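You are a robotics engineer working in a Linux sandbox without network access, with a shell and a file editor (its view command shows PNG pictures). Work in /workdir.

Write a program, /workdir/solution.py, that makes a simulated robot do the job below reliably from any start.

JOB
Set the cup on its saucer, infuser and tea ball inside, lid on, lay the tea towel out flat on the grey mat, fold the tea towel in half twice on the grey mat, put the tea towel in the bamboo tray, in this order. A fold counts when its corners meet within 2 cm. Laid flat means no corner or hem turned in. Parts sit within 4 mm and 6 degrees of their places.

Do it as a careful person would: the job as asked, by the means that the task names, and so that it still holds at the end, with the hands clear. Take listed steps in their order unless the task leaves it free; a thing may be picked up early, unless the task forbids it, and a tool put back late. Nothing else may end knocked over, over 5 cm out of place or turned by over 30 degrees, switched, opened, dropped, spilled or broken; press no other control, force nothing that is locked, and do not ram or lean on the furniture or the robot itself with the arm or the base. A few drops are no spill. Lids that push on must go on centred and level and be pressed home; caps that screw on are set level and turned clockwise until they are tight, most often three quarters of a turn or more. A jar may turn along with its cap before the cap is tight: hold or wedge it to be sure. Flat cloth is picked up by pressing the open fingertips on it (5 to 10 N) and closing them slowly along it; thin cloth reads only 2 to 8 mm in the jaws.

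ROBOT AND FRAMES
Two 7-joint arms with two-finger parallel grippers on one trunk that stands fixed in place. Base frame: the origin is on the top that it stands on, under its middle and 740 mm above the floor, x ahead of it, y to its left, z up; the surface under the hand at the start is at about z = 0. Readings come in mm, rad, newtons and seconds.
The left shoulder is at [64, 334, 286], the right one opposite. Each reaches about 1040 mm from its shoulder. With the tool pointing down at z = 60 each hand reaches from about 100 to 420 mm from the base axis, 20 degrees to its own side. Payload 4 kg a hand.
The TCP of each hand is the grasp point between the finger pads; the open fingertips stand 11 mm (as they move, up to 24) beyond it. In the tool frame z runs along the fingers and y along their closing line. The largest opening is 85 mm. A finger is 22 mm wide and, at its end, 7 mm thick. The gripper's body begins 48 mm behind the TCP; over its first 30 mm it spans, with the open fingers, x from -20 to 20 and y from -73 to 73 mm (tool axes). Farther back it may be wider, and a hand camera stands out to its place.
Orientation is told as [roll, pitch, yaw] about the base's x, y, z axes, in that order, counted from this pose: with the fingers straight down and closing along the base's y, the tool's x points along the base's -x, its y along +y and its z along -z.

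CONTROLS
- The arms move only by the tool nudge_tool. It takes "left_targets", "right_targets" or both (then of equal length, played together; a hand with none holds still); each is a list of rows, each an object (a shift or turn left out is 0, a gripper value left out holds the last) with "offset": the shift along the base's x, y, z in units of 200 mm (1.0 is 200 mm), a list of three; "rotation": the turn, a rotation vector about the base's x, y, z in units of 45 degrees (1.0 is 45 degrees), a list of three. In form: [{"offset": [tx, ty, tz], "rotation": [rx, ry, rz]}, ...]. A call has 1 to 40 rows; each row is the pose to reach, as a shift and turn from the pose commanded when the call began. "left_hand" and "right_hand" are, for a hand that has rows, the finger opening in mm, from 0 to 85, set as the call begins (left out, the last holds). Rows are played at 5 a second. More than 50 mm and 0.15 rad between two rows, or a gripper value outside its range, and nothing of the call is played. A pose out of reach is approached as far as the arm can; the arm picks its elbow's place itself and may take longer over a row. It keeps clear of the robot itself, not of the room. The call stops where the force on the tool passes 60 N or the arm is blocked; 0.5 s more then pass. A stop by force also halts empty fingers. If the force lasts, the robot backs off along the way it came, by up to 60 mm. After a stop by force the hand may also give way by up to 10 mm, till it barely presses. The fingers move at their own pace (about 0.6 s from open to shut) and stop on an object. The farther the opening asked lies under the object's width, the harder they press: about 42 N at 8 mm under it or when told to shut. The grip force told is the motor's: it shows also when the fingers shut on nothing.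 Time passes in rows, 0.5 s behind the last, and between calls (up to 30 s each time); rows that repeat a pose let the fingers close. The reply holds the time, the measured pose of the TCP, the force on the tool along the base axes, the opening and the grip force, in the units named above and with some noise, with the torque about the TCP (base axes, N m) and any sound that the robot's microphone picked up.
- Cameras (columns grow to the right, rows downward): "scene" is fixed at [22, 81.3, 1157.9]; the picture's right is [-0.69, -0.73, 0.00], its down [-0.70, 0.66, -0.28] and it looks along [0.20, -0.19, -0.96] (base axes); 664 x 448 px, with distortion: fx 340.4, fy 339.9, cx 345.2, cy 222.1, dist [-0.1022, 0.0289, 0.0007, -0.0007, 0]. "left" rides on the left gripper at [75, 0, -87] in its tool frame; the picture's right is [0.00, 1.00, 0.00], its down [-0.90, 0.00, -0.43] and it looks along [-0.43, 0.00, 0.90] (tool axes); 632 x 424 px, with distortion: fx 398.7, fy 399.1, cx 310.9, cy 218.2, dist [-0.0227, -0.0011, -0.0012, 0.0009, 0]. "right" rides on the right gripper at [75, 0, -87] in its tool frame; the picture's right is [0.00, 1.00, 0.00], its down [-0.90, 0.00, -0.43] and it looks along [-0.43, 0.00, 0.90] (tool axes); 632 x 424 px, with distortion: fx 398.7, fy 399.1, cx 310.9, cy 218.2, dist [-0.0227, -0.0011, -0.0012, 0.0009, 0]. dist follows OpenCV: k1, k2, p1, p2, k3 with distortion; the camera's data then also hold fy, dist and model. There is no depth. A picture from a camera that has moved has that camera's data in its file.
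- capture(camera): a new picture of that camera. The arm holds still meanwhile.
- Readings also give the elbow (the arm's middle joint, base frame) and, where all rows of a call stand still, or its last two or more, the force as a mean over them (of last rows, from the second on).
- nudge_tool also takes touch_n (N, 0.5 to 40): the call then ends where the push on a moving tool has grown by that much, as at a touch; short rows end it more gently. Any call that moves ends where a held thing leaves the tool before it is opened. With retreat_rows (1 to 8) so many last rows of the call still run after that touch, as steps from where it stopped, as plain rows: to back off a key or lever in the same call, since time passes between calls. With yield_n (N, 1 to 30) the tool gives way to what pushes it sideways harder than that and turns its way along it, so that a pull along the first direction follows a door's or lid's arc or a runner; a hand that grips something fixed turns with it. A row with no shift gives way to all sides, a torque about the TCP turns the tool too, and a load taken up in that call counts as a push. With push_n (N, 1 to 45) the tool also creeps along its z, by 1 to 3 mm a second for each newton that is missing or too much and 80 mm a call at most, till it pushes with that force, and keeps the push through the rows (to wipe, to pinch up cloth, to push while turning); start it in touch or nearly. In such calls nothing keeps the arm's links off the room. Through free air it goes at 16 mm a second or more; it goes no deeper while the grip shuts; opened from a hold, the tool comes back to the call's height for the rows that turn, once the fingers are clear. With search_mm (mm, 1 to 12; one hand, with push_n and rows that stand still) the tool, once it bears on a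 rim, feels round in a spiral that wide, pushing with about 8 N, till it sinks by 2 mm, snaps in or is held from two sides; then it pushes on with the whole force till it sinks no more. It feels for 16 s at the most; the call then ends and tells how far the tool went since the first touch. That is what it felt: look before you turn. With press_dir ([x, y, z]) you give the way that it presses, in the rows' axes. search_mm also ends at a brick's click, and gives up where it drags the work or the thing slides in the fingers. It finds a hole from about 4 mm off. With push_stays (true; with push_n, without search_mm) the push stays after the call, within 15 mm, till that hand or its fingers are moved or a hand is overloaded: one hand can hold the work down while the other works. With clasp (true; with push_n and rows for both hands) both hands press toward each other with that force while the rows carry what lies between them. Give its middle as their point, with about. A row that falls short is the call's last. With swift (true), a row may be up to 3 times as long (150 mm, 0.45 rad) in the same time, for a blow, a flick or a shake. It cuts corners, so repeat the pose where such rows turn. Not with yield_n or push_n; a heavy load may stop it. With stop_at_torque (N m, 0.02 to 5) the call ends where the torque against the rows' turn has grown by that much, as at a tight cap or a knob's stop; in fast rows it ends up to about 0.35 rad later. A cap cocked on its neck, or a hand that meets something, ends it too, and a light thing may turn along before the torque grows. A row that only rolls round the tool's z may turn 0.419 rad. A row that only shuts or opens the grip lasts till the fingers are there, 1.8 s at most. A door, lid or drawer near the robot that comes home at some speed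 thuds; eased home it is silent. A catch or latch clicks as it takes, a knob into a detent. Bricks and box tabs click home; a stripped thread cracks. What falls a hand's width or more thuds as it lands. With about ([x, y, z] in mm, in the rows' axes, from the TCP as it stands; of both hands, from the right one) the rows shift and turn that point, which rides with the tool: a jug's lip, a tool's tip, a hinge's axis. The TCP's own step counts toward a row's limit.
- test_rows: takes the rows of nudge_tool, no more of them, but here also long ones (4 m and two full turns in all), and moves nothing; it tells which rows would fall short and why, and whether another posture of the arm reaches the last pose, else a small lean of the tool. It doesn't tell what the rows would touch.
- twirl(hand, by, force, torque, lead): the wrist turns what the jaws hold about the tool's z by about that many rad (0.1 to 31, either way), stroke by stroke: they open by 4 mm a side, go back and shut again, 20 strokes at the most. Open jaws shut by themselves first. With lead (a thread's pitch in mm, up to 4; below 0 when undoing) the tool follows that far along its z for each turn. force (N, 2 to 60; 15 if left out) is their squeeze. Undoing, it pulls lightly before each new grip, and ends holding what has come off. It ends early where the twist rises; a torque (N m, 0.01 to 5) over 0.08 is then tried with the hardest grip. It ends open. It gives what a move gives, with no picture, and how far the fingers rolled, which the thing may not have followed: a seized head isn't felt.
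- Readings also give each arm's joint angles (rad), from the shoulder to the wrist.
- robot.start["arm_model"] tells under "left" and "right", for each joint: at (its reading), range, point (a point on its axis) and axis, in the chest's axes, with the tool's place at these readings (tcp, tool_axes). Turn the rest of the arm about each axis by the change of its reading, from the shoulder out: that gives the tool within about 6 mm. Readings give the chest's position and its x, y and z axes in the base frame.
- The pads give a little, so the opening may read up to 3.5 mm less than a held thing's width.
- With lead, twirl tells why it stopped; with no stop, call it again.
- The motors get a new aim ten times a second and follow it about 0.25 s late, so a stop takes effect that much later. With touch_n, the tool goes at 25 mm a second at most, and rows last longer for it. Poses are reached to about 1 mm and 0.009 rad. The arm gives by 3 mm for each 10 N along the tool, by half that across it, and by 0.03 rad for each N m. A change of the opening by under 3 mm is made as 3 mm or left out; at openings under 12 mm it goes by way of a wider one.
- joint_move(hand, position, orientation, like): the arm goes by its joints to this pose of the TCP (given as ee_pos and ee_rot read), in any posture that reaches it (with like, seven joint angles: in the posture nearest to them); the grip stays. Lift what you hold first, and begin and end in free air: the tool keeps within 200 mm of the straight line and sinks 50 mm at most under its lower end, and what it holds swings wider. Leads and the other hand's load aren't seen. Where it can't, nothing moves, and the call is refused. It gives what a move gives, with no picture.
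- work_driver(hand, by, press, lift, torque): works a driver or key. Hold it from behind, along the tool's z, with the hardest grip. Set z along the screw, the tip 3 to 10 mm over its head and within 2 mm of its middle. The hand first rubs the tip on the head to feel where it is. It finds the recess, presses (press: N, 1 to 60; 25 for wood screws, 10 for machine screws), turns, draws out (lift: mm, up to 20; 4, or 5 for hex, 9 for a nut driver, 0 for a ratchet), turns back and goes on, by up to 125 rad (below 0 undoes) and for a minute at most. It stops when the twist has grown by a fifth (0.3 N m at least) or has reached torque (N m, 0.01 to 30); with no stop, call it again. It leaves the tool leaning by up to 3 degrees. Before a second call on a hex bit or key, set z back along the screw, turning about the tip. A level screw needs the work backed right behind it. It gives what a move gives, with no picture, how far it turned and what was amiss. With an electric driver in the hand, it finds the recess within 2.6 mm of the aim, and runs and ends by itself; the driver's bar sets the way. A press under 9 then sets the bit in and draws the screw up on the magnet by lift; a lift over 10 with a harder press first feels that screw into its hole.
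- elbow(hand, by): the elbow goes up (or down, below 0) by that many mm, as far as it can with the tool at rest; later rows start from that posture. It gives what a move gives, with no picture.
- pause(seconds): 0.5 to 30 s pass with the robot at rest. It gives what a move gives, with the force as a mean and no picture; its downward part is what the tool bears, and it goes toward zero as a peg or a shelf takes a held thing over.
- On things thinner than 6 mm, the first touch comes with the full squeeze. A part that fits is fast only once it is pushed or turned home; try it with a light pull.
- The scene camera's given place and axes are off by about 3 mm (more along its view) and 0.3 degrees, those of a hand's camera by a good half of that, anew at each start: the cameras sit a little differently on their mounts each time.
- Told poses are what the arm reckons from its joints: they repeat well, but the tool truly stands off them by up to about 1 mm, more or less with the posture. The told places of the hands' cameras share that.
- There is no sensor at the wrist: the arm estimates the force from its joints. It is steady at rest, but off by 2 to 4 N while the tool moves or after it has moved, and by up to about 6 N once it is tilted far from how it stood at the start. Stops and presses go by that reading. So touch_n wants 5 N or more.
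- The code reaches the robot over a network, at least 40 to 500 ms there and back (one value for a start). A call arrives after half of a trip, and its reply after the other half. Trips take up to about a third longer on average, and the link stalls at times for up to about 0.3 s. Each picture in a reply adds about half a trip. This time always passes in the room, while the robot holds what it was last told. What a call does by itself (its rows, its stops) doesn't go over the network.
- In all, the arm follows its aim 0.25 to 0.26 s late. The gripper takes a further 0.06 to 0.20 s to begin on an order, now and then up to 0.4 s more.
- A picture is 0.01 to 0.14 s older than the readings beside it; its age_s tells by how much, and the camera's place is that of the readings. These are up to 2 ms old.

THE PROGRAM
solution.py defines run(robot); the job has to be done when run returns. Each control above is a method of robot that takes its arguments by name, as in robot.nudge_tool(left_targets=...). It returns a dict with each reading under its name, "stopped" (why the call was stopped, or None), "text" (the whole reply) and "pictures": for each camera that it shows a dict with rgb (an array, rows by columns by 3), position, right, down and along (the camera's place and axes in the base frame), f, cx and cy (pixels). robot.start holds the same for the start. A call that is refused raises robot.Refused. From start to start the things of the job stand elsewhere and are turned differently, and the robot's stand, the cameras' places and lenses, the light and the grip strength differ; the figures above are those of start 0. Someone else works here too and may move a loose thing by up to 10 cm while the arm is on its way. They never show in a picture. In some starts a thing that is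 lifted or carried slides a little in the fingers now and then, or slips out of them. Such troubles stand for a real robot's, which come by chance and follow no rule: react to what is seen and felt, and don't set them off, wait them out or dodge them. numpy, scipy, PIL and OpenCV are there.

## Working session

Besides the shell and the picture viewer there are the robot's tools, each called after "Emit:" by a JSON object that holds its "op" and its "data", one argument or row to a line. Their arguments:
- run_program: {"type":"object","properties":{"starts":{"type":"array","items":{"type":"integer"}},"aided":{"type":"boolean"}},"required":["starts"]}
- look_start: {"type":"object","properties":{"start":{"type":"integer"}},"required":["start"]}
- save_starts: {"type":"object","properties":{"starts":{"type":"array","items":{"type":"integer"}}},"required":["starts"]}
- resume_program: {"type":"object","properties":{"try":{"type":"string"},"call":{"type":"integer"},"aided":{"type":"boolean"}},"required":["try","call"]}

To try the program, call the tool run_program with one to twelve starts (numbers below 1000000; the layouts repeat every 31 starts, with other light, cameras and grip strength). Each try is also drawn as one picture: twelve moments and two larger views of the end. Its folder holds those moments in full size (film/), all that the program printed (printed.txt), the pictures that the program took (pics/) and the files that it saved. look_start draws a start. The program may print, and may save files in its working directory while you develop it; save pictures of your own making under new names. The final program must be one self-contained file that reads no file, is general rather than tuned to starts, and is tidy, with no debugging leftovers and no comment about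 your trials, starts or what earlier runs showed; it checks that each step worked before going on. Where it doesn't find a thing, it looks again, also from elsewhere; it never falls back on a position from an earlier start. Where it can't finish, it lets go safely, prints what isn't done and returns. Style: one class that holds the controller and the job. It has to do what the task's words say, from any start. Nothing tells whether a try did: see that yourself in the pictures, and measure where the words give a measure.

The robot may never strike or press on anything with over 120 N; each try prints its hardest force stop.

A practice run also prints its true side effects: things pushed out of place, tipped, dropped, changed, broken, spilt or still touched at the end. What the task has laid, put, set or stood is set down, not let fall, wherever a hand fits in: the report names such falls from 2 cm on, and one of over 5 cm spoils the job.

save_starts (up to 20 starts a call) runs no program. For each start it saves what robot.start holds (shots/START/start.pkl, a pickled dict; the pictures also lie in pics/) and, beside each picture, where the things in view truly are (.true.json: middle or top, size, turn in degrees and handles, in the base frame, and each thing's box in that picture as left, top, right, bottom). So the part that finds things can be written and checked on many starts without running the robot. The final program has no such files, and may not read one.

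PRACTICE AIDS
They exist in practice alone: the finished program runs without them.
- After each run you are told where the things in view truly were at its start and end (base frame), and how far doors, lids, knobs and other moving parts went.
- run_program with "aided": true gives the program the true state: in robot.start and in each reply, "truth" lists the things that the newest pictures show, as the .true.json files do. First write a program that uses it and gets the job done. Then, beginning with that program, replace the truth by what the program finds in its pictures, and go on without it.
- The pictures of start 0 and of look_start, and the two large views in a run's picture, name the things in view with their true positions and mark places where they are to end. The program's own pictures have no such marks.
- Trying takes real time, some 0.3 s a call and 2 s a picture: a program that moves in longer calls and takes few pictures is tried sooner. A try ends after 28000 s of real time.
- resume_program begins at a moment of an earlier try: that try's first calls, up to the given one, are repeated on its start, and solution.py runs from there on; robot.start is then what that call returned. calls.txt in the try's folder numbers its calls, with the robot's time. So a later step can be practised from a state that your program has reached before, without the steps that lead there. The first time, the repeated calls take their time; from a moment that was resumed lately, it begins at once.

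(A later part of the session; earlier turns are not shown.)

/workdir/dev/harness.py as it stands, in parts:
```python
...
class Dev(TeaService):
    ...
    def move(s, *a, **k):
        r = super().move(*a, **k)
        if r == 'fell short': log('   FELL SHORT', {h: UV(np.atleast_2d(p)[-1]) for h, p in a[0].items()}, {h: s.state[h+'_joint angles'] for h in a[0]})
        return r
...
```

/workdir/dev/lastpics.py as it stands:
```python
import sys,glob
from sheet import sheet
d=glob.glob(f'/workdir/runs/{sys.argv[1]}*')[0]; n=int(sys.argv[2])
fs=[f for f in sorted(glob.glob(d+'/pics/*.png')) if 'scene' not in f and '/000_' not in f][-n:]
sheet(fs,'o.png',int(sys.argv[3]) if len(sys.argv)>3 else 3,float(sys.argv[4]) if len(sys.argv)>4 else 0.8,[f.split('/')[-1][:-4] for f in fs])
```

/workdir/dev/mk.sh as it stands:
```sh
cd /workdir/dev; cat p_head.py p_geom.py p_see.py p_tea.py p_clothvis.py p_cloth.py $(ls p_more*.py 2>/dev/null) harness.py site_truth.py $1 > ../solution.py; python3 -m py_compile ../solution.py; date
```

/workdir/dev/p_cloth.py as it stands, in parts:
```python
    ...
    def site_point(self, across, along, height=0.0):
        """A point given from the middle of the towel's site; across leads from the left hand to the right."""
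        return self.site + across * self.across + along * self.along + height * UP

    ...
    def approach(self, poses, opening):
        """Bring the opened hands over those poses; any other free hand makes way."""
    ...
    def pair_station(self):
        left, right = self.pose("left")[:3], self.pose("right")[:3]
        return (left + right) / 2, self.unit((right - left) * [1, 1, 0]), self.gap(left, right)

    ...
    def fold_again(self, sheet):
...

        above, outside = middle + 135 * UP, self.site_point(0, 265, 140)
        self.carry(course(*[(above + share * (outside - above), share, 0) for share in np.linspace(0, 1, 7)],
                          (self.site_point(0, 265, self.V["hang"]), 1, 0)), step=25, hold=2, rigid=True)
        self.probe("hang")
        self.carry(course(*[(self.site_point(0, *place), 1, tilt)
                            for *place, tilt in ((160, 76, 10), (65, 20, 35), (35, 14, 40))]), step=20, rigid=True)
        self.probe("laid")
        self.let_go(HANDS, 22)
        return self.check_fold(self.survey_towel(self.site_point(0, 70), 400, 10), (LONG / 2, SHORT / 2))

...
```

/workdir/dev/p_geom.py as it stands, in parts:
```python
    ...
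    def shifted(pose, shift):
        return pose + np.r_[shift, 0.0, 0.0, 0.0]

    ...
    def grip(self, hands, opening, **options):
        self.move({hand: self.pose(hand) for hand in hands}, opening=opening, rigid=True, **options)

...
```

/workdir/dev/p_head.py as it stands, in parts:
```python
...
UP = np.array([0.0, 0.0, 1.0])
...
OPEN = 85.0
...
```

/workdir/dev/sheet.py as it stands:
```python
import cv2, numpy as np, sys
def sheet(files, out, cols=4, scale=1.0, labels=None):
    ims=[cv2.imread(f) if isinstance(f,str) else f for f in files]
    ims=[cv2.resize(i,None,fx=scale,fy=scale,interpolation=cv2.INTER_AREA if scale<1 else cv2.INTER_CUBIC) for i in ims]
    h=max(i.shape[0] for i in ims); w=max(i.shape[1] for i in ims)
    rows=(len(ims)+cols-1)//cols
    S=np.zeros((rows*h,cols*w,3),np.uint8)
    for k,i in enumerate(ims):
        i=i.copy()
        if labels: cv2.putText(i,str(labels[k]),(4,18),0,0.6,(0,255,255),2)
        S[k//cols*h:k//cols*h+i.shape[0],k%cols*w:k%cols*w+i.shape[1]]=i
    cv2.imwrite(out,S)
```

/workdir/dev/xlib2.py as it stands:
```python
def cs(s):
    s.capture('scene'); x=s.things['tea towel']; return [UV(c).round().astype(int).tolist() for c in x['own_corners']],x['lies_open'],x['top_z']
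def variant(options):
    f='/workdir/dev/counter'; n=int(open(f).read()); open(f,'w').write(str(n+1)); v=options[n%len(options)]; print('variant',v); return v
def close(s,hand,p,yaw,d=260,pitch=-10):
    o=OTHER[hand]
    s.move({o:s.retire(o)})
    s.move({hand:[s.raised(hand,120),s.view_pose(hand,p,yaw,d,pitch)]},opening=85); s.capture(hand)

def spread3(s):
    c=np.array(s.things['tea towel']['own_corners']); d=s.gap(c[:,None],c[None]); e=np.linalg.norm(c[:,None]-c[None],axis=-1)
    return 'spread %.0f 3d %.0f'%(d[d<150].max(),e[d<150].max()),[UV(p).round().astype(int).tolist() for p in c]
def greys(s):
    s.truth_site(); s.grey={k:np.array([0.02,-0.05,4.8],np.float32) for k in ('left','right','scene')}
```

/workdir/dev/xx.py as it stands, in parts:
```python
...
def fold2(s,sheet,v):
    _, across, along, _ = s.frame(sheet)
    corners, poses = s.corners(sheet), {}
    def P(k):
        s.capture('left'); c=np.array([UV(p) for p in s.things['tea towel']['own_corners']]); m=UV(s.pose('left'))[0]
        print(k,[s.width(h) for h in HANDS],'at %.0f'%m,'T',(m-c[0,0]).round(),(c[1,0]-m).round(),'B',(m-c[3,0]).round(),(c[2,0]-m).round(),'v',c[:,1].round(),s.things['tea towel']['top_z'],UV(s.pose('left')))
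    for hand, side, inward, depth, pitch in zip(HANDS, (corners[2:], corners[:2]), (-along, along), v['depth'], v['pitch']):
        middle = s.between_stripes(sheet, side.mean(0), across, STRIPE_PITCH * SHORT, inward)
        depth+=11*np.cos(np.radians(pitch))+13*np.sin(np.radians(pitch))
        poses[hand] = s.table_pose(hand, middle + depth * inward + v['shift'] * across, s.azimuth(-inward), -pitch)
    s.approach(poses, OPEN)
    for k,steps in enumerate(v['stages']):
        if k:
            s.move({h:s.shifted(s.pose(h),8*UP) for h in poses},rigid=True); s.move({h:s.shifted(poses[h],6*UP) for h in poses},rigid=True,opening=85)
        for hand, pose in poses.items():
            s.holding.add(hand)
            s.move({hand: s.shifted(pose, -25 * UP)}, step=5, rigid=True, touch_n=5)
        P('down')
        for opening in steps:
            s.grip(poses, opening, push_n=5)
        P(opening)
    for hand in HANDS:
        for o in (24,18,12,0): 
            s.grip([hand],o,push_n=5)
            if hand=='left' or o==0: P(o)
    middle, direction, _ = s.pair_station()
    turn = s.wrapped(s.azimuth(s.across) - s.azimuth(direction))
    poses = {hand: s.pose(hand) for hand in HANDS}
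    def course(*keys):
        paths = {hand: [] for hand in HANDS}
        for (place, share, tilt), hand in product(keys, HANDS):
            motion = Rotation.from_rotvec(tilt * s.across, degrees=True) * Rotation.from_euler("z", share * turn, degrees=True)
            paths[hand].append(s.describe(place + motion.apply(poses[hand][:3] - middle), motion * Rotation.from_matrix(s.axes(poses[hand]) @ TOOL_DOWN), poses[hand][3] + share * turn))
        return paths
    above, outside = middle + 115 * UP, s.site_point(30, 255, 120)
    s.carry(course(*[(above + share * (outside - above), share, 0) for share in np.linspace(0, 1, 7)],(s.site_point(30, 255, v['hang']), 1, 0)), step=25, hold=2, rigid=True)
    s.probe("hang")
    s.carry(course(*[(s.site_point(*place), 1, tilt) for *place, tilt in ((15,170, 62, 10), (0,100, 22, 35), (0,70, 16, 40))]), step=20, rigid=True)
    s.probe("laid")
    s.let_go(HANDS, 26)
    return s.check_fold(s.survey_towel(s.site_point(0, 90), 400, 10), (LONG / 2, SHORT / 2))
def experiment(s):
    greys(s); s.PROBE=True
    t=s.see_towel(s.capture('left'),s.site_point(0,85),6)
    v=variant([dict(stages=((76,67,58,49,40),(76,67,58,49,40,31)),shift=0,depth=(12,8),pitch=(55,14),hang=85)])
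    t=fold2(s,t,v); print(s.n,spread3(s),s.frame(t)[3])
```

View /workdir/dev/o.png

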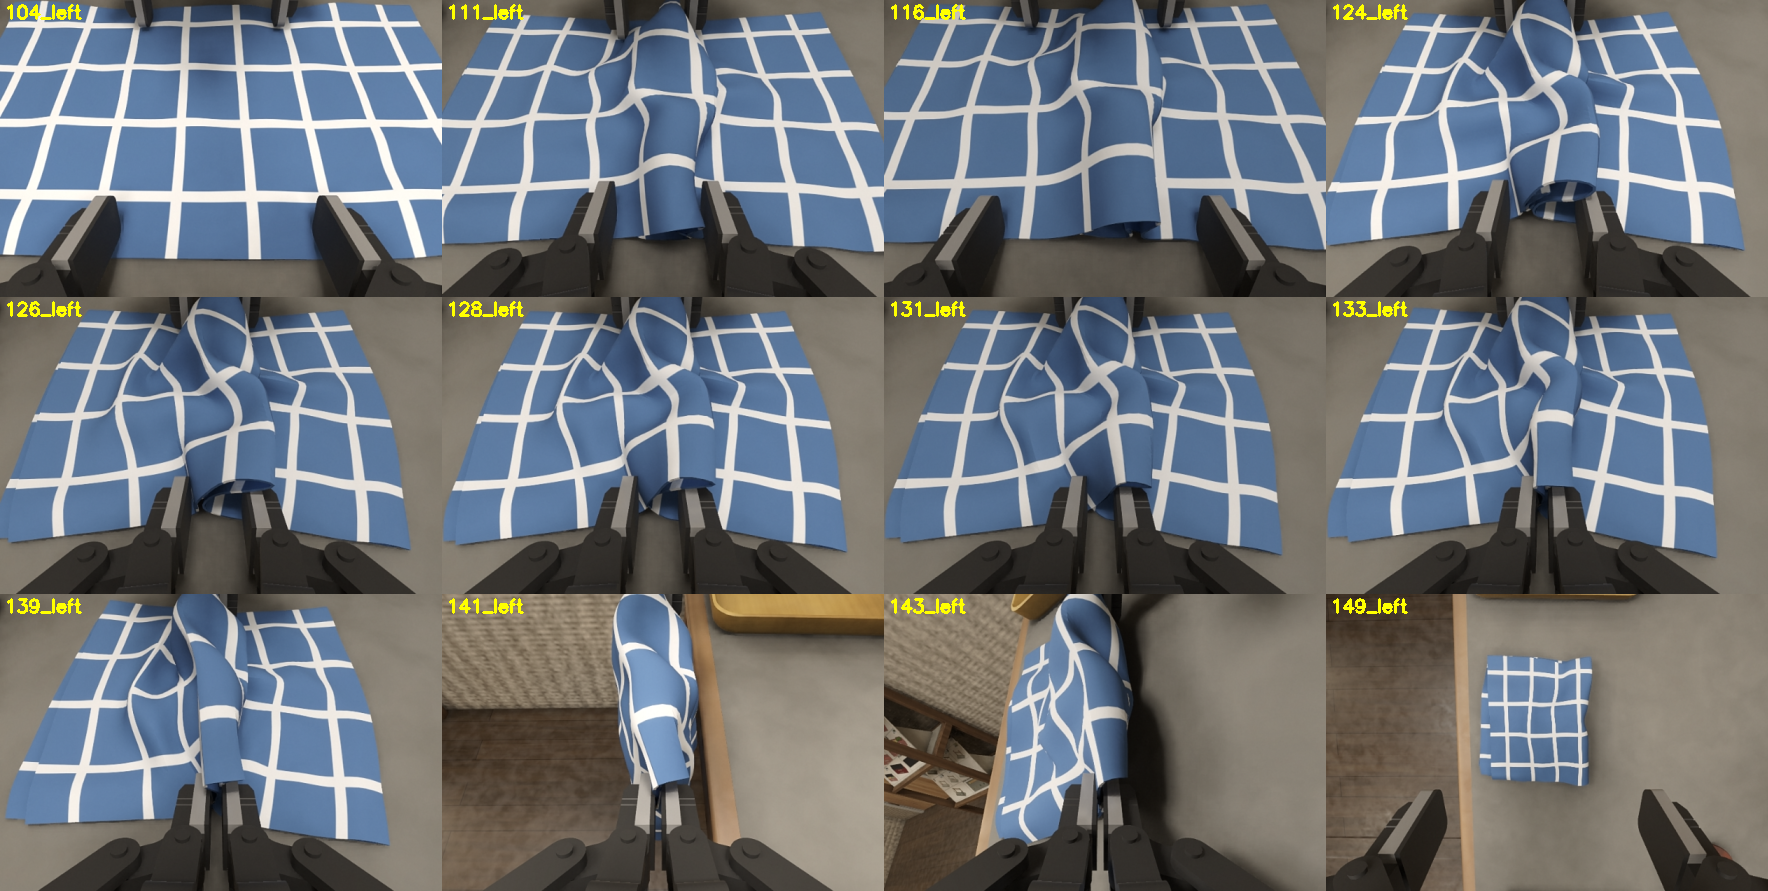

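```bash
cd /workdir/dev; for f in xc.py xd.py xe.py xf.py xt.py xw.py; do echo "#### $f $(date -r $f +%H:%M)"; cat $f | cut -c1-210; done; for r in 101 102 103 109 110 111 112 113 114 115; do echo "== $r $(date -r ../runs/${r}_start1/printed.txt +%H:%M)"; cut -c1-190 ../runs/${r}_start1/printed.txt | head -24; done
```

```text
#### xc.py 22:47
def experiment(s):
    greys(s); s.V=dict(s.V,**variant([dict(),dict(dz=12,deep=32),dict(dz=20,deep=24)])); s.PROBE=True
    t=s.see_towel(s.capture('left'),s.site_point(0,85),6); print(cs(s),s.frame(t)[3])
    t=s.fold_again(t); print(spread3(s),s.frame(t)[3])
#### xd.py 00:01
def leaning(s, keys):
    "dense left poses through keys [x,y,z,swing,lean,turn]"
    ref = s.make_pose('left', s.site, s.azimuth(-s.along))[3]; keys=np.array(keys,float); out=[]
    for a,b in zip(keys,keys[1:]):
        n=int(max(1,np.ceil(np.hypot(abs(b[3]-a[3]+b[5]-a[5])+.3*abs(b[5]-a[5]),b[4]-a[4])/7)))
        out+=list(np.linspace(a,b,n+1)[1:])
    return [lean_pose(ref,k) for k in out]
def lean_pose(ref,k): return np.r_[k[:3],ref+k[3]+k[5],k[4]*np.cos(np.radians(k[5])),-k[4]*np.sin(np.radians(k[5]))]
def slide(s, middle, yaw, goal, turn):
    pose = s.table_pose("right", middle, yaw, 0)
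    s.approach({'right':pose},85)
    s.move({"right": s.shifted(pose, -25 * UP)}, step=5, rigid=True, touch_n=5)
    end = s.pose("right") + [0, 0, 0, turn, 0, 0]
    s.go({"right": np.r_[goal[:2], end[2:]]}, step=12, rigid=True, push_n=5)
    s.move({'right':s.raised('right',60)})
def experiment(s):
    greys(s); v=variant([dict()])
    t=s.see_towel(s.capture('left'),s.site_point(0,85),6); print(cs(s),s.frame(t)[3])
    middle,across,along,size=s.frame(t); edge=(s.mat['centre']-s.site)@s.along+291
    A=s.heading(s.azimuth(s.across)+15); B=np.cross(UP,A)
    goal=s.site_point(0,edge+42-(size[0]/2*A+size[1]/2*B)@s.along)
    slide(s,middle,s.azimuth(across)+90,goal,s.wrapped(s.azimuth(A)-s.azimuth(across))); print('slid',s.n,UV(goal),cs(s))
    t=s.look_at_towel('left',goal,s.azimuth(s.across)+180,470,6); print(s.frame(t),cs(s))
    c=goal+size[0]/2*A+size[1]/2*B
    p=c-20*A-28*B; sw=35; ref=s.make_pose('left', s.site, s.azimuth(-s.along))[3]
    k=np.r_[p[:2],-2,sw,75,90]; d=s.fingers(lean_pose(ref,k))
    top=np.r_[s.site_point(0,200,200),sw,0,0]
    s.go({'left':lean_pose(ref,top)})
    s.go({'left':leaning(s,[top,s.shifted(k,-70*d+70*UP),s.shifted(k,-60*d)])},rigid=True,opening=80); s.capture('left'); print(s.n,s.state['left_joint angles'])
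    s.go({'right':s.view_pose('right',c,180,300,0)}); s.capture('right')
    print(s.move({'left':lean_pose(ref,k)},rigid=True,step=15,touch_n=8)); s.capture('left'); s.capture('right')
    s.grip(['left'],0,hold=1); s.capture('left'); s.capture('right'); print(s.width('left'),cs(s))
#### xe.py 00:09
def lean_pose(s,k):
    ref = s.make_pose('left', s.site, s.azimuth(-s.along))[3]
    return np.r_[k[:3],ref+k[3]+k[5],k[4]*np.cos(np.radians(k[5])),-k[4]*np.sin(np.radians(k[5]))]
def leaning(s, keys):
    "dense left poses through keys [x,y,z,swing,lean,turn]"
    keys=np.array(keys,float); out=[]
    for a,b in zip(keys,keys[1:]):
        n=int(max(1,np.ceil(np.hypot(abs(b[3]-a[3]+b[5]-a[5]),np.hypot(b[4]-a[4],np.radians(max(a[4],b[4]))*(b[5]-a[5])))/7.5)))
        out+=list(np.linspace(a,b,n+1)[1:])
    return [lean_pose(s,k) for k in out]
def tc(s,cam='left'):
    s.capture(cam); x=s.things['tea towel']; return [UV(c).round().astype(int).tolist() for c in x['own_corners']]
def take(s,t,inset,over=62,deep=22,out=38,lean=90,look=False):
    middle,across,along,size=s.frame(t); edge=(s.mat['centre']-s.site)@s.along+291
    left=(s.tea_tray['centre']-s.site)@s.across+135
    goal=s.site_point(left+size[0]/2,edge+over-size[1]/2)
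    def key(out,pad,W=85): return np.r_[s.site_point(left+inset,edge+out-13*(W/85)**3,pad+W/2),0,lean,-90]
    top=np.r_[s.site_point(left+inset,edge+40,220),0,0,-90]
    pose = s.table_pose("right", middle-25*along, s.azimuth(across) + 225, 0)
    s.go({'left':[s.way_up('left'),lean_pose(s,top)]},opening=85)
    s.go({'left':leaning(s,[top,key(70,40),key(50,-over-6)])},rigid=True); s.holding.add('left')
    if look: s.capture('left')
    s.approach({'right':pose},85)
    s.move({"right": s.shifted(pose, -25 * UP)}, step=5, rigid=True, touch_n=5)
    p=s.pose("right"); end=np.r_[(goal-25*s.along)[:2],p[2:]]+[0,0,0,s.wrapped(s.azimuth(s.across)-s.azimuth(across)),0,0]
    s.go({"right": end}, step=15, rigid=True, push_n=5); print(tc(s))
    print(s.move({'left':lean_pose(s,key(-deep,-over-6))},rigid=True,step=10,touch_n=6)); print(tc(s))
    s.go({'left':[lean_pose(s,key(-deep,-over+8)),lean_pose(s,key(-deep+18,-over+17))]},rigid=True,step=5); print(tc(s))
    s.go({'left':[lean_pose(s,key(-deep+out,-over+32))]},rigid=True,step=5); print(tc(s))
    k=key(-deep+out+10,4,0)
    s.go({'left':lean_pose(s,k)},rigid=True,step=5,opening=0,hold=1); print('w',s.width('left'),tc(s))
    return goal,k
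def experiment(s):
    greys(s); v=variant([dict()])
    t=s.see_towel(s.capture('left'),s.site_point(0,85),6); print(cs(s),s.frame(t)[3])
    size=s.frame(t)[3]
    goal,k=take(s,t,22,look=True,**v)
    # pull back
    phi=8; A=s.heading(s.azimuth(s.across)+phi); B=np.cross(UP,A); edge=(s.mat['centre']-s.site)@s.along+291
    M=s.site_point((goal-s.site)@s.across,edge-35-(size[0]/2*A+size[1]/2*B)@s.along)
    def moved(p): d=p[:3]-goal; return M+(d@s.across)*A+(d@s.along)*B+d[2]*UP
    k1=np.r_[moved(k),phi,55,-90]; k1[2]=25; k0=k.copy(); k0[2]=20; k0[4]=60; s.go({'left':leaning(s,[k,k0])},rigid=True)
    r=s.pose('right'); r1=np.r_[moved(r),r[3]+phi,r[4:]]
    s.go({'left':lean_pose(s,k1),'right':r1},rigid=True,step=12); print('back',s.n,tc(s))
    c=M-size[0]/2*A-size[1]/2*B
    pose=s.table_pose('right',c+16*A+14*B,s.azimuth(B)+180,0)
    s.move({'right':s.raised('right',60)})
    s.go({'right':[s.shifted(pose,60*UP),s.shifted(pose,12*UP)]},opening=PINCH); s.holding.add('right')
    s.move({'right': s.shifted(pose, -10 * UP)}, step=5, rigid=True, touch_n=6)
    s.move({'right':s.shifted(s.pose('right'),18*A)},step=10,opening=0,rigid=True,hold=1,push_n=8); print('pinch',s.n,s.width('right'),tc(s))
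    gl=(k1[:3]-M)@A; gb=(k1[:3]-M)@B; r=s.pose('right'); rl=(r[:3]-M)@A; rb=(r[:3]-M)@B
    L=[];R=[]
    for a in np.linspace(0,1,25)[1:]:
        c,z=np.cos(np.pi*a),np.sin(np.pi*a)
        L.append(lean_pose(s,np.r_[M+gl*c*A+(gb-3*z)*B+(25*(1-a)+16*a+z*(-gl*.8-22))*UP,phi+8*a,55-5*a,-90+160*a]))
        R.append(np.r_[M+rl*c*A+(rb+2*z)*B+(14*a+z*(-rl*.85-7))*UP,r[3:]])
    s.go({'left':L[:12],'right':R[:12]},rigid=True); print('mid',tc(s)); s.capture('right')
    s.go({'left':L[12:],'right':R[12:]},rigid=True); print('end',s.n,tc(s),s.state['left_joint angles']); s.capture('right')
    s.grip(['right'],25); s.holding.remove('right')
    s.move({'right':[s.shifted(s.pose('right'),a*A-6*UP) for a in (8,40)]},step=15); print('swept',tc(s,'right'))
    s.move({'right':s.raised('right',80)})
    s.grip(['left'],14); s.holding.clear()
    s.move({'left':s.shifted(s.pose('left'),45*B)},rigid=True,step=12); print('rel',tc(s))
    ke=np.r_[s.pose('left')[:3],phi+8,50,70]
    s.go({'left':leaning(s,[ke,np.r_[s.site_point(0,200,200),0,0,0]])},rigid=True)
    t=s.look_at_towel('left',M+75*A,s.azimuth(s.across)+180,350,10); print(s.n,spread3(s),s.frame(t)[3])
#### xf.py 00:19
def tc(s,cam='left'):
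    s.capture(cam); x=s.things['tea towel']; return [UV(c).round().astype(int).tolist() for c in x['own_corners']]
def test(s,hand,p,closing,W=37,push=8,step=0,lift=70):
    pose=min(s.pinch_poses(hand,p,closing,W),key=lambda q:abs(q[4])+abs(s.twist(hand,q)-180)/20)
    s.go({hand:[s.raised(hand,60),s.shifted(pose,60*UP),s.shifted(pose,12*UP)]},opening=W); s.holding.add(hand)
    s.move({hand: s.shifted(pose, -25 * UP)}, step=5, rigid=True, touch_n=6)
    s.grip([hand],W,hold=1,push_n=push); z=s.pose(hand)[2]
    for w in (list(np.arange(W-step,11,-step)) if step else [])+[0]: s.grip([hand], w, push_n=push)
    w=s.width(hand); p0=s.pose(hand)
    s.move({hand:s.shifted(p0,lift*UP)},step=20,hold=1); print(dict(W=W,push=push,step=step),'z %.1f %.1f'%(z,p0[2]),'w',w,s.width(hand),tc(s,hand))
def undo(s,hand,W):
    s.move({hand:s.shifted(s.pose(hand),-58*UP)},step=20); s.move({hand:s.shifted(s.pose(hand),-20*UP)},step=5,rigid=True,touch_n=5)
    s.grip([hand],W,hold=1,push_n=8); s.move({hand:s.raised(hand,50)})
def experiment(s):
    greys(s); v=variant([dict(W=37,push=20,step=8),dict(W=58,push=20,step=10),dict(W=58,push=8,step=0),dict(W=58,push=20,step=0)])
    t=s.see_towel(s.capture('left'),s.site_point(0,85),6); c=s.corners(t); _,A,B,_=s.frame(t)
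    s.move({'left':s.retire('left')})
    for d in (0,-90,90):
        p=(c[2]+c[3])/2-16*B+d*A
        test(s,'right',p,A,**v); undo(s,'right',v['W'])
#### xt.py 00:56
def experiment(s):
    greys(s); V=variant([dict(back=50,shut=52,push=10,lean=55,deep=22)]); s.PROBE=True
    t=s.see_towel(s.capture('left'),s.site_point(0,85),6)
    c=s.corners(t); _,ac,al,size=s.frame(t); print(cs(s),[UV(p).round() for p in c])
    corner=c[3]
    p=corner+(8+42.5+4)*ac-V['back']*al
    r=s.table_pose('right',p,s.azimuth(al),25)
    if not 25<s.twist('right',r)<335: r=s.table_pose('right',p,s.azimuth(al)+180,-25)
    print('right',UV(r),r[3:],s.twist('right',r),s.in_reach('right',r))
    sw=s.wrapped(s.azimuth(ac)-s.azimuth(s.across)); L=np.radians(V['lean']); O=36
    def key(inset,deep,z,o=O):
        tip=corner+inset*ac-deep*al+z*UP
        return np.r_[tip+o/2*(np.sin(L)*UP-np.cos(L)*al),sw,V['lean'],-90]
    up=np.r_[key(54,-50,120)[:4],0,-90]
    s.go({'left':[s.way_up('left'),s.aimed(up)]},opening=O); s.straighten('left'); s.holding.add('left')
    s.go({'left':s.aimed_path(up,key(54,-40,40),key(54,-25,12))},rigid=True)
    s.go({'right':[s.shifted(r,120*UP),s.shifted(r,10*UP)]},opening=85)
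    s.move({'right':s.shifted(r,-30*UP)},step=5,rigid=True,touch_n=5)
    s.probe('pressed')
    for o in (76,68,60,V['shut']): s.grip(['right'],o,push_n=V['push'])
    s.probe('arch')
    s.go({'left':[s.aimed(key(54,-10,7)),s.aimed(key(54,V['deep'],7))]},step=8,rigid=True)
    s.probe('in')
    s.go({'right':[s.shifted(s.pose('right'),-40*s.fingers(r)),s.shifted(s.pose('right'),120*UP-70*al+60*ac)]},step=20)
    s.probe('off')
    s.go({'left':s.aimed(key(22,V['deep']+3,10))},step=8,rigid=True)
    s.probe('slid')
    s.grip(['left'],0,hold=1)
    s.probe('shut')
    k=key(22,V['deep']+3,10); s.go({'left':s.aimed(s.shifted(k,40*UP+15*ac))},rigid=True)
    s.probe('lifted')
#### xw.py 01:18
def experiment(s):
    greys(s); V=variant([dict(turn=0,push=10,steps=(76,68,58,48,36,22,0),off=0),dict(turn=90,push=10,steps=(76,68,58,48,36,22,0),off=0)])
    t=s.look_at_towel('right',s.site_point(-40,60),s.azimuth(s.along)+180,380,10)
    m,ac,al,size=s.frame(t); print(spread3(s),size,UV(m))
    def pr(w): s.capture('left'); print(w,s.width('right'),UV(s.pose('right')).round(),s.state['right_wrist_force'],spread3(s))
    yaw=s.azimuth(al)+180-V['turn']
    r=s.table_pose('right',m,yaw,0)
    s.move({'left':s.view_pose('left',m+25*UP,s.azimuth(s.across)-35,260,35)})
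    s.go({'right':[s.shifted(r,120*UP),s.shifted(r,12*UP)]},opening=85)
    s.move({'right':s.shifted(r,-30*UP)},step=5,rigid=True,touch_n=5)
    pr('pressed')
    for o in V['steps']:
        s.grip(['right'],o,push_n=V['push'])
        if o in (48,0): pr(o)
    p=s.pose('right')
    s.move({'right':s.shifted(p,70*UP)},step=15,hold=3); pr('lifted')
    s.move({'right':s.shifted(p,8*UP)},step=8,rigid=True)
    s.move({'right':s.shifted(p,-20*UP)},step=4,rigid=True,touch_n=5); pr('down')
    for o in (20,40,55,68,77,85): s.grip(['right'],o,push_n=6,hold=1)
    pr('open')
    s.move({'right':s.shifted(p,120*UP)},step=15); s.move({'right':s.shifted(p,120*UP)},step=15); pr('off')
== 101 00:03
variant {}
([[249, 287, 2], [543, 286, 2], [547, 283, 1], [250, 286, 1]], 0.51, 10.0) [301.4 180.2]
slid 8 [396.4 261.4   0. ] ([[232, 308, 2], [517, 361, -22], [523, 359, -22], [233, 307, 1]], 0.51, 10.0)
(array([462.2, -97. ,   0. ]), array([ 0.9, -0.5,  0. ]), array([ 0.5,  0.9, -0. ]), array([300. , 179.7])) ([[232, 308, 2], [517, 361, -22], [523, 359, -22], [233, 307, 1]], 0.51, 10.0)
16 [0.194, 1.442, 0.222, 1.014, -1.538, 1.545, -2.26]
None
3.5 ([[234, 310, 2], [518, 354, -8], [525, 349, -7], [235, 309, 1]], 0.5, 12.0)
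== 102 00:07
variant {}
([[249, 287, 2], [543, 286, 2], [547, 283, 1], [250, 286, 1]], 0.51, 10.0) [301.4 180.2]
[[182, 334, 2], [476, 332, 2], [480, 329, 1], [183, 333, 1]]
[[180, 358, 5], [474, 354, -4], [477, 351, -4], [182, 353, -2]]
[[181, 378, 0], [472, 350, -24], [476, 349, -23], [183, 349, -4]]
w 3.2 [[180, 375, 17], [470, 349, -25], [474, 346, -25], [182, 345, 15]]
EXC ^^^^^^^^^^^^^^^^^^^^^^^^^^^^^^^^^^^^^^^^^^^^^^^^^^^^^
  File "solution.py", line 245, in go
    raise Trouble(stopped)
<run_path>.Trouble: stopped in row 10 (left hand): the force on the tool passed its limit at 60 N (the readings are from after the stop); the commanded pose is now the measured one

== 103 00:12
variant {}
([[249, 287, 2], [543, 286, 2], [547, 283, 1], [250, 286, 1]], 0.51, 10.0) [301.4 180.2]
[[185, 353, -56], [475, 348, -45], [479, 346, -43], [185, 339, -52]]
None
[[185, 354, -56], [475, 349, -45], [479, 348, -43], [185, 340, -52]]
[[185, 371, -45], [474, 348, -47], [479, 346, -45], [184, 361, -44]]
[[184, 397, -26], [470, 347, -51], [475, 344, -49], [185, 382, -29]]
w 2.9 [[185, 419, 1], [463, 343, -53], [470, 337, -51], [187, 389, 3]]
back 20 [[175, 274, 50], [455, 308, 2], [460, 308, 1], [180, 250, 36]]
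pinch 25 6.4 [[174, 274, 50], [455, 307, 2], [460, 306, 1], [180, 250, 35]]
mid [[310, 279, 140], [462, 307, 2], [467, 305, 1], [316, 257, 123]]
end 30 [[448, 305, 51], [463, 308, 2], [467, 305, 1], [458, 286, 33]] [0.511, 1.189, 0.283, 1.155, -1.189, 1.335, -2.035]
swept [[448, 305, 51], [463, 308, 2], [467, 305, 1], [458, 286, 33]]
rel [[442, 344, 37], [460, 316, 1], [465, 313, 1], [448, 317, 27]]
43 ('spread 85 3d 96', [[399, 369, -44], [461, 317, 1], [464, 314, 1], [409, 377, -10]]) [180.8 237. ]
== 109 00:49
variant {}
slid 7 85.1 [199. 378. -24.] [[186, 354, -45], [478, 351, -38], [483, 349, -36], [187, 341, -40]]
scooped 10 85.1 [199. 343.   9.] [[185, 379, -34], [476, 344, -39], [482, 342, -37], [185, 359, -32]]
level 13 17.9 [200. 379.   1.] [[191, 400, -6], [474, 345, -40], [479, 342, -38], [188, 375, -11]]
shut 15 2.9 [200. 379.   1.] [[190, 402, 1], [472, 344, -40], [478, 339, -38], [189, 373, 0]]
pinched 26 2.9 [191. 246.   9.] [[181, 249, 30], [459, 293, 2], [464, 291, 1], [180, 244, 5]]
over 29 2.9 [449. 278.  15.] [[451, 296, 30], [465, 293, 2], [470, 293, 1], [466, 276, 14]]
slipped 36 15.7 [443. 324.  21.] [[455, 309, 8], [458, 300, 2], [463, 299, 1], [463, 281, 28]]
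40 ('spread 29 3d 34', [[455, 310, 8], [458, 300, 2], [463, 299, 1], [465, 282, 26]]) [147.1 187.3]
slid 46 85.1 [251. 377. -24.] [[321, 373, -38], [319, 354, -31], [323, 351, -30], [322, 381, -14]]
scooped 49 85.1 [252. 344.  10.] [[320, 375, -37], [317, 356, -31], [322, 351, -30], [321, 383, -11]]
level 52 18.4 [251. 372.   1.] [[317, 391, -21], [311, 373, -25], [315, 368, -26], [319, 391, -6]]
shut 54 4.8 [251. 372.   1.] [[320, 392, -20], [313, 378, -22], [315, 376, -23], [320, 392, 0]]
hung 58 4.8 [770. 201. 206.] [[738, 260, 182], [752, 262, 182], [746, 261, 180], [745, 268, 201]]
draped 60 4.8 [626. 203.  22.] [[604, 274, 20], [638, 249, 5], [624, 247, 5], [614, 275, 32]]
slipped 65 15.7 [598. 203.  52.] [[602, 272, 7], [639, 250, 5], [626, 247, 5], [606, 272, 16]]
69 ('spread 44 3d 44', [[602, 273, 7], [639, 249, 5], [626, 247, 5], [605, 272, 15]])
== 110 00:58
variant {'back': 50, 'shut': 52, 'push': 10, 'lean': 55, 'deep': 22}
([[249, 287, 2], [543, 286, 2], [547, 283, 1], [250, 286, 1]], 0.51, 10.0) [array([249., 112.,   0.]), array([543., 112.,   0.]), array([546., 288.,   0.]), array([247., 289.,   0.])]
right [301.6 239.    4.6] [225.1 -25.    0. ] 183.5873415856636 True
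pressed 7 36.0 [301. 303.  27.] [[247, 286, 1], [543, 286, 2], [547, 283, 1], [250, 286, 1]]
arch 12 36.0 [301. 303.  27.] [[256, 288, 2], [530, 289, 2], [534, 288, 1], [257, 287, 1]]
in 14 36.0 [301. 257.  22.] [[260, 289, 3], [528, 293, 1], [532, 290, 1], [267, 286, 2]]
EXC ^^^^^^^^^^^^^^^^^^^^^^^^^^^^^^^^^^^^^^^^^^^^^^^^^^^^^^^^^^^^^^^^^^^^^^^^^^^^^^^^^^^^^^^^^^^^^^^^^^^^^^^^^^^^^^
  File "solution.py", line 247, in go
    raise Trouble(stopped)
<run_path>.Trouble: stopped in row 4 (right hand): the held thing left the tool; the commanded pose is now the measured one

== 111 01:04
variant {}
slid 7 85.1 [230. 377. -25.] [[183, 356, -43], [475, 348, -39], [480, 346, -37], [184, 342, -39]]
scooped 10 85.1 [230. 345.   9.] [[184, 376, -35], [473, 346, -40], [479, 343, -38], [185, 361, -36]]
level 12 22.1 [229. 371.   8.] [[187, 398, 4], [467, 346, -41], [474, 342, -39], [191, 385, -9]]
along 14 22.1 [196. 379.  10.] [[184, 397, 2], [469, 346, -42], [475, 341, -39], [182, 375, -9]]
shut 16 2.4 [195. 378.   1.] [[183, 398, 1], [469, 346, -42], [474, 342, -39], [185, 366, 0]]
pinched 26 1.9 [188. 245.  10.] [[175, 247, 27], [460, 298, 2], [465, 297, 1], [177, 277, 1]]
over 29 1.9 [461. 274.  15.] [[470, 289, 28], [460, 298, 2], [465, 297, 1], [287, 161, 1]]
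slipped 36 16.0 [456. 319.  21.] [[470, 299, 8], [455, 303, 1], [461, 301, 1], [315, 132, 1]]
EXC ^^^^^^^^^^^^^^^^^^^^^^^^^^^^^^^^^^^^^^^^
  File "solution.py", line 1444, in check_fold
    return super().check_fold(t, w)
           ~~~~~~~~~~~~~~~~~~^^^^^^
  File "solution.py", line 1166, in check_fold
    raise Trouble("the fold came out crooked")
<run_path>.Trouble: the fold came out crooked

== 112 01:17
variant {'turn': 0, 'push': 10, 'steps': (76, 68, 58, 48, 36, 22, 0), 'off': 0}
EXC rame(t); print(spread3(s),size,UV(m))
                 ~~~~~~~^^^
  File "solution.py", line 739, in frame
    middle, size, turn = cv2.minAreaRect(towel["outline"][:, :2].astype(np.float32))
                                         ~~~~~^^^^^^^^^^^
TypeError: 'NoneType' object is not subscriptable

== 113 01:21
variant {'turn': 0, 'push': 10, 'steps': (76, 68, 58, 48, 36, 22, 0), 'off': 0}
('spread 12 3d 13', [[419, 281, 1], [418, 281, 5], [430, 279, 9], [426, 278, 2]]) [155.1 180.3] [348.2 198.1   0. ]
pressed 85.1 [348. 198.  -9.] [-0.8, 1.3, 2.7] ('spread 12 3d 13', [[419, 281, 2], [418, 281, 5], [430, 279, 9], [426, 278, 2]])
48 46.7 [350. 201.   1.] [1.2, -0.9, 12.0] ('spread 12 3d 12', [[414, 279, 1], [413, 280, 4], [424, 275, 7], [419, 275, 1]])
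0 13.1 [351. 200.   3.] [2.7, -0.8, 10.2] ('spread 11 3d 11', [[412, 279, 1], [407, 276, 7], [417, 273, 7], [415, 275, 2]])
lifted 12.8 [348. 199.  68.] [0.5, 1.3, -1.6] ('spread 35 3d 38', [[407, 278, 6], [382, 272, 34], [386, 273, 20], [372, 276, 16]])
down 13.1 [351. 201.   8.] [-0.1, -0.6, 1.0] ('spread 47 3d 47', [[401, 282, 7], [406, 267, 5], [416, 257, 2], [373, 272, 4]])
open 85.6 [351. 200.  -9.] [0.0, 0.0, 2.7] ('spread 52 3d 52', [[402, 286, 7], [414, 275, 4], [424, 265, 6], [373, 274, 3]])
off 85.1 [351. 200. 123.] [0.3, -0.1, -2.3] ('spread 51 3d 51', [[402, 286, 5], [414, 275, 2], [424, 266, 3], [374, 275, 3]])
== 114 01:24
variant {'turn': 90, 'push': 10, 'steps': (76, 68, 58, 48, 36, 22, 0), 'off': 0}
('spread 12 3d 13', [[419, 281, 1], [418, 281, 5], [430, 279, 9], [426, 278, 2]]) [155.1 180.3] [348.2 198.1   0. ]
pressed 85.1 [348. 199. -10.] [-0.6, -0.9, 1.6] ('spread 12 3d 13', [[419, 281, 2], [419, 281, 6], [430, 279, 9], [426, 278, 2]])
48 49.9 [348. 201.  -0.] [0.9, -0.6, 10.7] ('spread 11 3d 13', [[416, 268, 2], [415, 268, 6], [426, 267, 10], [423, 266, 2]])
0 8.0 [348. 200.   4.] [0.5, 1.7, 11.3] ('spread 12 3d 13', [[415, 243, 1], [414, 243, 6], [426, 240, 9], [421, 240, 2]])
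lifted 6.7 [348. 198.  69.] [-1.6, 0.3, -1.2] ('spread 15 3d 18', [[412, 205, 20], [414, 214, 30], [424, 214, 30], [419, 211, 25]])
down 6.7 [346. 201.  12.] [1.5, 1.0, 0.3] ('spread 32 3d 33', [[411, 213, 1], [414, 243, 5], [421, 243, 8], [417, 240, 1]])
open 85.6 [347. 201. -10.] [-0.9, -1.7, 3.9] ('spread 56 3d 57', [[412, 224, 2], [418, 279, 4], [427, 279, 7], [421, 278, 1]])
off 85.1 [348. 200. 123.] [1.4, -0.1, -0.6] ('spread 56 3d 56', [[412, 224, 1], [419, 280, 3], [428, 278, 6], [421, 279, 1]])
== 115 01:27
variant {}
pressed 7 85.1 [394. 262.  -5.] [[250, 286, 2], [543, 286, 2], [547, 283, 1], [250, 286, 1]]
EXC in(t); print(s.n,spread3(s),s.frame(t)[3])
  File "solution.py", line 1217, in fold_again
    self.gather(poses)
    ~~~~~~~~~~~^^^^^^^
  File "solution.py", line 899, in gather
    self.grip(poses, opening, push_n=self.V["push"])
                                     ~~~~~~^^^^^^^^
KeyError: 'push'
```

```bash
cd /workdir/dev; sed -n '/def fold_again/,/# ---.*the job/p' old/101/p_cloth.py; for d in ../runs/100_*; do echo $d; grep -A14 ">> fold_again" $d/log.txt | grep -oE "^#[0-9]+|[LR]\[[^]]*\]|w[0-9.]+" | tr '\n' ' ' | cut -c1-20 >/dev/null; grep "TRUE fold_[oa]" $d/log.txt | head -2; done
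```

```text
    def fold_again(self, sheet):
        """Lift the folded sheet by its middle and lay the two halves down together.

        The right hand pinches the closed side and raises an arch, in which the left hand takes both layers.
        """
        _, across, along, _ = self.frame(sheet)
        spine, yaw = self.edge_middle(sheet, -along) - 2.5 * across, self.azimuth(along) + 180
        right = self.table_pose("right", spine + 8 * along, yaw, -10)
        left = self.shifted(self.table_pose("left", spine + self.V["far"] * along, yaw, 20), self.V["dz"] * UP)
        self.pinch({"right": right})
        self.carry({"right": self.shifted(right, self.V["lift"] * UP)}, step=20)
        self.probe("arch")
        self.go({"left": [self.shifted(left, 130 * UP + 70 * along), self.shifted(left, 55 * UP + 20 * along), left]}, opening=75)
        self.holding.add("left")
        self.probe("open")
        self.grip(["left"], 0, hold=1)
        self.probe("shut")
        near = (spine - self.site) @ self.along + 8
        D, APART = self.V["deep"], self.V["apart"]

        def course(*places):
            """The left hand holds the cloth 41 mm deeper: below the right one at first, behind it at last."""
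            return {"left": [np.r_[self.site_point(ahead + D * laid, near + APART, height - D * (1 - laid)), left[3], 12, roll]
                             for ahead, height, laid, roll in places],
                    "right": [np.r_[self.site_point(ahead, near, height), right[3], -10, roll]
                              for ahead, height, laid, roll in places]}

        self.carry(course(((spine - self.site) @ self.across, 160, 0, 0), (130, 158, 0, 18)), step=30, hold=3)
        self.probe("hang")
        self.carry(course((100, 118, 0, 18), (30, 105, 0, 25), (-40, 65, 0.5, 35), (-100, 20, 1, 35), (-115, 11, 1, 35)), step=20)
        self.let_go(HANDS, 20)
        return self.check_fold(self.survey_towel(self.site_point(-40, near + 90), 400, 10), (SHORT / 2, LONG / 2))

    # --------------------------------------------------- putting the towel away

    def tray_way(self):
        """The direction from the site squarely into the bamboo tray."""
        return self.heading(self.azimuth(self.across) + (self.tray["yaw"] - self.azimuth(self.across) + 45) % 90 - 45)

    def turn_to_tray(self, stack):
        """Press the open fingertips on the folded towel and slide it round, until its first fold faces the tray."""
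        middle, across, _, _ = self.frame(stack)
        pose = self.table_pose("right", middle, self.azimuth(across) + 180, 0)
        self.tray = self.find_tray([self.look("right", self.tray["centre"], pose[3] + 45, 480)]) or self.tray
        goal = self.tray["centre"] - 255 * self.tray_way()
        self.go({"right": [self.shifted(pose, 150 * UP), self.shifted(pose, 5 * UP)]})
        self.move({"right": self.shifted(pose, -25 * UP)}, step=5, rigid=True, touch_n=5)
        turned = self.pose("right") + [0, 0, 0, self.wrapped(self.azimuth(self.tray_way()) - self.azimuth(across)) + 90, 0, 0]
        self.go({"right": np.r_[goal[:2], turned[2:]]}, step=15, rigid=True, push_n=5)
        return self.check_fold(self.look_at_towel("right", goal, turned[3], 380, 10), (LONG / 2, SHORT / 2))

    def draw_into_tray(self, stack):
        """Pinch all layers at the first fold and draw the towel low over the rim, so that they stay together."""
        _, across, along, _ = self.frame(stack)
        way = self.tray_way()
        point = self.edge_middle(stack, across) - 24 * across - 15 * along
        self.pinch({"right": self.table_pose("right", point, self.azimuth(across) - 90, 0)}, WIDE)
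        middle = self.tray["centre"] - 15 * np.cross(UP, way)
        self.carry({"right": [self.make_pose("right", middle + ahead * way + height * UP, self.azimuth(way) - 90)
                              for ahead, height in ((-175, 35), (-150, 50), (-70, 50), (-10, 32), (65, 16))]}, step=15)
        self.move({"right": self.shifted(self.pose("right"), -15 * UP)}, step=4, rigid=True, touch_n=5)
        for opening in (25, 45, WIDE):
            self.grip(["right"], opening, hold=1, push_n=5)
        self.let_go(["right"], WIDE)
        stack = self.look_at_towel("right", self.tray["centre"], self.azimuth(way) - 90, 370, 14)
        if self.outside(self.tray, self.check_fold(stack, (LONG / 2, SHORT / 2))["outline"]).max() > -4:
            raise Trouble("the towel lies on the tray's rim")

    # -------------------------------------------------------------------- the job
../runs/100_start125
   TRUE fold_once spread 12 [[-1, -6], [-1, -1], [3, 10]] 0.51 12.0
   TRUE fold_again spread 16 [[8, -5, -6, 3], [-4, 3, 0, 1], [1, 1, 1, 15]] 0.27 18.0
../runs/100_start127
   TRUE fold_once spread 33 [[18, -18], [-4, -13], [27, 5]] 0.51 28.0
   TRUE fold_again spread 43 [[24, -5, -18, -2], [-10, -5, -6, 20], [1, 14, 10, 19]] 0.26 24.0
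../runs/100_start129
   TRUE fold_once spread 5 [[4, 2], [-1, 4], [2, 3]] 0.5 15.0
   TRUE fold_again spread 29 [[16, -4, -7, -4], [-7, -1, 5, 2], [1, 1, 15, 14]] 0.26 19.0
../runs/100_start131
   TRUE fold_once spread 15 [[-12, -8], [5, -5], [2, 12]] 0.5 15.0
../runs/100_start134
   TRUE fold_once spread 8 [[-2, -6], [2, 2], [1, 4]] 0.5 10.0
   TRUE fold_again spread 15 [[7, -4, -7, 4], [-1, 3, -2, 0], [3, 2, 2, 10]] 0.26 16.0
../runs/100_start136
   TRUE fold_once spread 4 [[1, -4], [1, 1], [1, 1]] 0.52 14.0
   TRUE fold_again spread 42 [[24, 2, -18, -8], [-5, 16, -5, -5], [3, 1, 4, 5]] 0.26 20.0
../runs/100_start138
   TRUE fold_once spread 14 [[6, 4], [1, 2], [13, 2]] 0.51 14.0
   TRUE fold_again spread 29 [[11, 15, -14, -12], [2, 0, 3, -5], [7, 15, 13, 23]] 0.26 25.0
../runs/100_start142
../runs/100_start145
   TRUE fold_once spread 8 [[6, 1], [1, 1], [4, 8]] 0.52 13.0
   TRUE fold_again spread 62 [[43, -15, -18, -10], [0, -1, 4, -2], [8, 4, 2, 21]] 0.26 24.0
../runs/100_start148
   TRUE fold_once spread 14 [[4, -4], [-1, 1], [10, 13]] 0.51 14.0
   TRUE fold_again spread 19 [[9, -2, -6, -1], [-2, -2, 4, 0], [1, 5, 7, 18]] 0.26 18.0
../runs/100_start151
   TRUE fold_once spread 20 [[11, -3], [0, 6], [16, 17]] 0.5 22.0
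   TRUE fold_again spread 25 [[9, -5, -7, 3], [-5, 2, 6, -4], [1, 7, 8, 25]] 0.26 25.0
../runs/100_start153
   TRUE fold_once spread 6 [[6, -1], [1, -1], [0, 2]] 0.53 10.0
   TRUE fold_again spread 27 [[11, 1, -11, -1], [-7, 8, -2, 0], [12, 18, 14, 35]] 0.26 35.0
```

```bash
cd /workdir/dev; python3 - <<'E'
s=open('xh.py').read()
a=s.index("    s.approach(poses, OPEN)"); b=s.index("    middle, direction, _ = s.pair_station()")
s=s[:a]+'''    s.approach(poses, v['W'])
    def down():
        for hand, pose in poses.items():
            s.holding.add(hand)
            s.move({hand: s.shifted(pose, -25 * UP)}, step=5, rigid=True, touch_n=5)
    down(); P('down')
    s.grip(poses,0,push_n=6,hold=1); P('creased')
    for o in (16,v['W']): s.grip(poses,o,push_n=6)
    P('undone')
    s.move({h:s.shifted(s.pose(h),12*UP) for h in poses},rigid=True); s.move({h:s.shifted(poses[h],6*UP) for h in poses},rigid=True,opening=85)
    down(); P('down')
    for opening in (76,67,58,49,40,31,22,14,0):
        s.grip(poses, opening, push_n=5)
        if opening<45: P(opening)
'''+s[b:]
s=s.replace("middle + 115 * UP, s.site_point(30, 255, 120)","middle + 135 * UP, s.site_point(0, 265, 140)").replace("s.site_point(30, 255, v['hang'])","s.site_point(0, 265, v['hang'])")
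s=s.replace("((15,170, 62, 10), (0,100, 22, 35), (0,70, 16, 40))","((0,160, 76, 10), (0,75, 20, 35), (0,50, 14, 40))").replace("HANDS, 26","HANDS, 22")
s=s.replace("depth+=11*np.cos(np.radians(pitch))+13*np.sin(np.radians(pitch))\n        ","")
s=s.replace("dict(stages=((76,67,58,49,40),(76,67,58,49,40,31)),shift=0,depth=(12,8),pitch=(55,14),hang=85)","dict(W=34,shift=2,depth=(27,20),pitch=(24,14),hang=105)")
open('xi.py','w').write(s)
E
cat xlib2.py xi.py > xx.py; bash mk.sh xx.py
```

```text
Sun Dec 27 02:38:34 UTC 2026
```

Emit:
{"op": "resume_program", "data": {
  "try": "061_start1",
  "call": 71,
  "aided": true
}}

```text
start 1: the program ran to its end; ended at 244 s after 40 calls; force stops 0; side effects: none; picture: runs/125_start1/film.png
truly, at the start (base frame, mm): wooden saucer middle [117.0, -133.0, 8.0], turned -60.0 degrees; tall tea cup middle [160.0, 39.0, 39.0], turned 42.0 degrees; tea infuser middle [99.0, 108.0, 29.0], turned 42.0 degrees; tea ball middle [170.0, 171.0, 16.0], turned 42.0 degrees; tea cup lid middle [231.0, 103.0, 19.0], turned 42.0 degrees; tea towel middle [531.0, -667.0, 18.0], its own corners [[549.0, -780.0, 1.0], [497.0, -696.0, 3.0], [507.0, -511.0, 1.0], [498.0, -713.0, 6.0]], 20% lying open; grey mat top [300.0, -223.0, 0.0], turned 135.0 degrees; towel basket top [629.0, -344.0, 4.0], turned 134.0 degrees; bamboo tray middle [629.0, -344.0, 14.0], turned 134.0 degrees
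truly, at the end (base frame, mm): wooden saucer middle [117.0, -133.0, 8.0], turned -60.0 degrees; tall tea cup middle [160.0, 39.0, 39.0], turned 42.0 degrees; tea infuser middle [99.0, 108.0, 29.0], turned 42.0 degrees; tea ball middle [170.0, 171.0, 16.0], turned 42.0 degrees; tea towel middle [429.0, -124.0, 7.0], its own corners [[411.0, -27.0, 1.0], [419.0, -18.0, 5.0], [432.0, -14.0, 1.0], [412.0, -17.0, 4.0]], 25% lying open; grey mat top [300.0, -223.0, 0.0], turned 135.0 degrees; towel basket top [629.0, -344.0, 4.0], turned 134.0 degrees; bamboo tray middle [629.0, -344.0, 14.0], turned 134.0 degrees; black tray middle [164.0, 103.0, 7.0], turned 132.0 degrees
variant {'W': 34, 'shift': 2, 'depth': (27, 20), 'pitch': (24, 14), 'hang': 105}
down [33.9, 33.6] at 396 T 146.0 147.0 B 146.0 151.0 v [286. 286. 283. 286.] 10.0 [395.8 261.1   5.8]
creased [2.4, 6.4] at 397 T 131.0 130.0 B 132.0 138.0 v [290. 286. 282. 289.] 19.0 [397.4 258.7   5.7]
undone [34.4, 33.9] at 397 T 140.0 144.0 B 141.0 150.0 v [291. 285. 281. 290.] 10.0 [397.1 259.5   4.9]
down [84.8, 85.1] at 395 T 138.0 146.0 B 139.0 152.0 v [291. 285. 281. 290.] 11.0 [395.1 261.3  -4.8]
40 [40.0, 41.6] at 396 T 118.0 123.0 B 119.0 131.0 v [290. 287. 284. 288.] 40.0 [395.6 262.9   4.9]
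31 [30.7, 29.1] at 395 T 114.0 119.0 B 114.0 126.0 v [288. 286. 284. 287.] 42.0 [395.4 263.4   6. ]
22 [21.1, 21.6] at 396 T 108.0 115.0 B 109.0 125.0 v [289. 286. 283. 288.] 44.0 [395.7 264.4   6.6]
14 [14.7, 14.7] at 397 T 106.0 111.0 B 108.0 121.0 v [288. 284. 281. 288.] 44.0 [397.  264.7   6.7]
0 [4.8, 8.8] at 396 T 100.0 106.0 B 105.0 118.0 v [289. 283. 279. 287.] 46.0 [396.3 264.6   7.5]
hang 33 l4.8 [328. 393. 101.] r8.0 [462. 392. 100.] [[312, 380, 1], [314, 414, -4], [319, 388, -20], [310, 391, -8]]
laid 35 l4.8 [330. 177.  15.] r7.7 [462. 180.  14.] [[310, 272, 1], [310, 283, 5], [315, 296, 1], [303, 279, 4]]
40 ('spread 25 3d 25', [[310, 272, 1], [309, 284, 5], [315, 296, 1], [303, 279, 4]]) [180.8 158.4]
```

```bash
cd /workdir/dev; python3 lastpics.py 125 12 4 0.7
```

```text
(no output)
```

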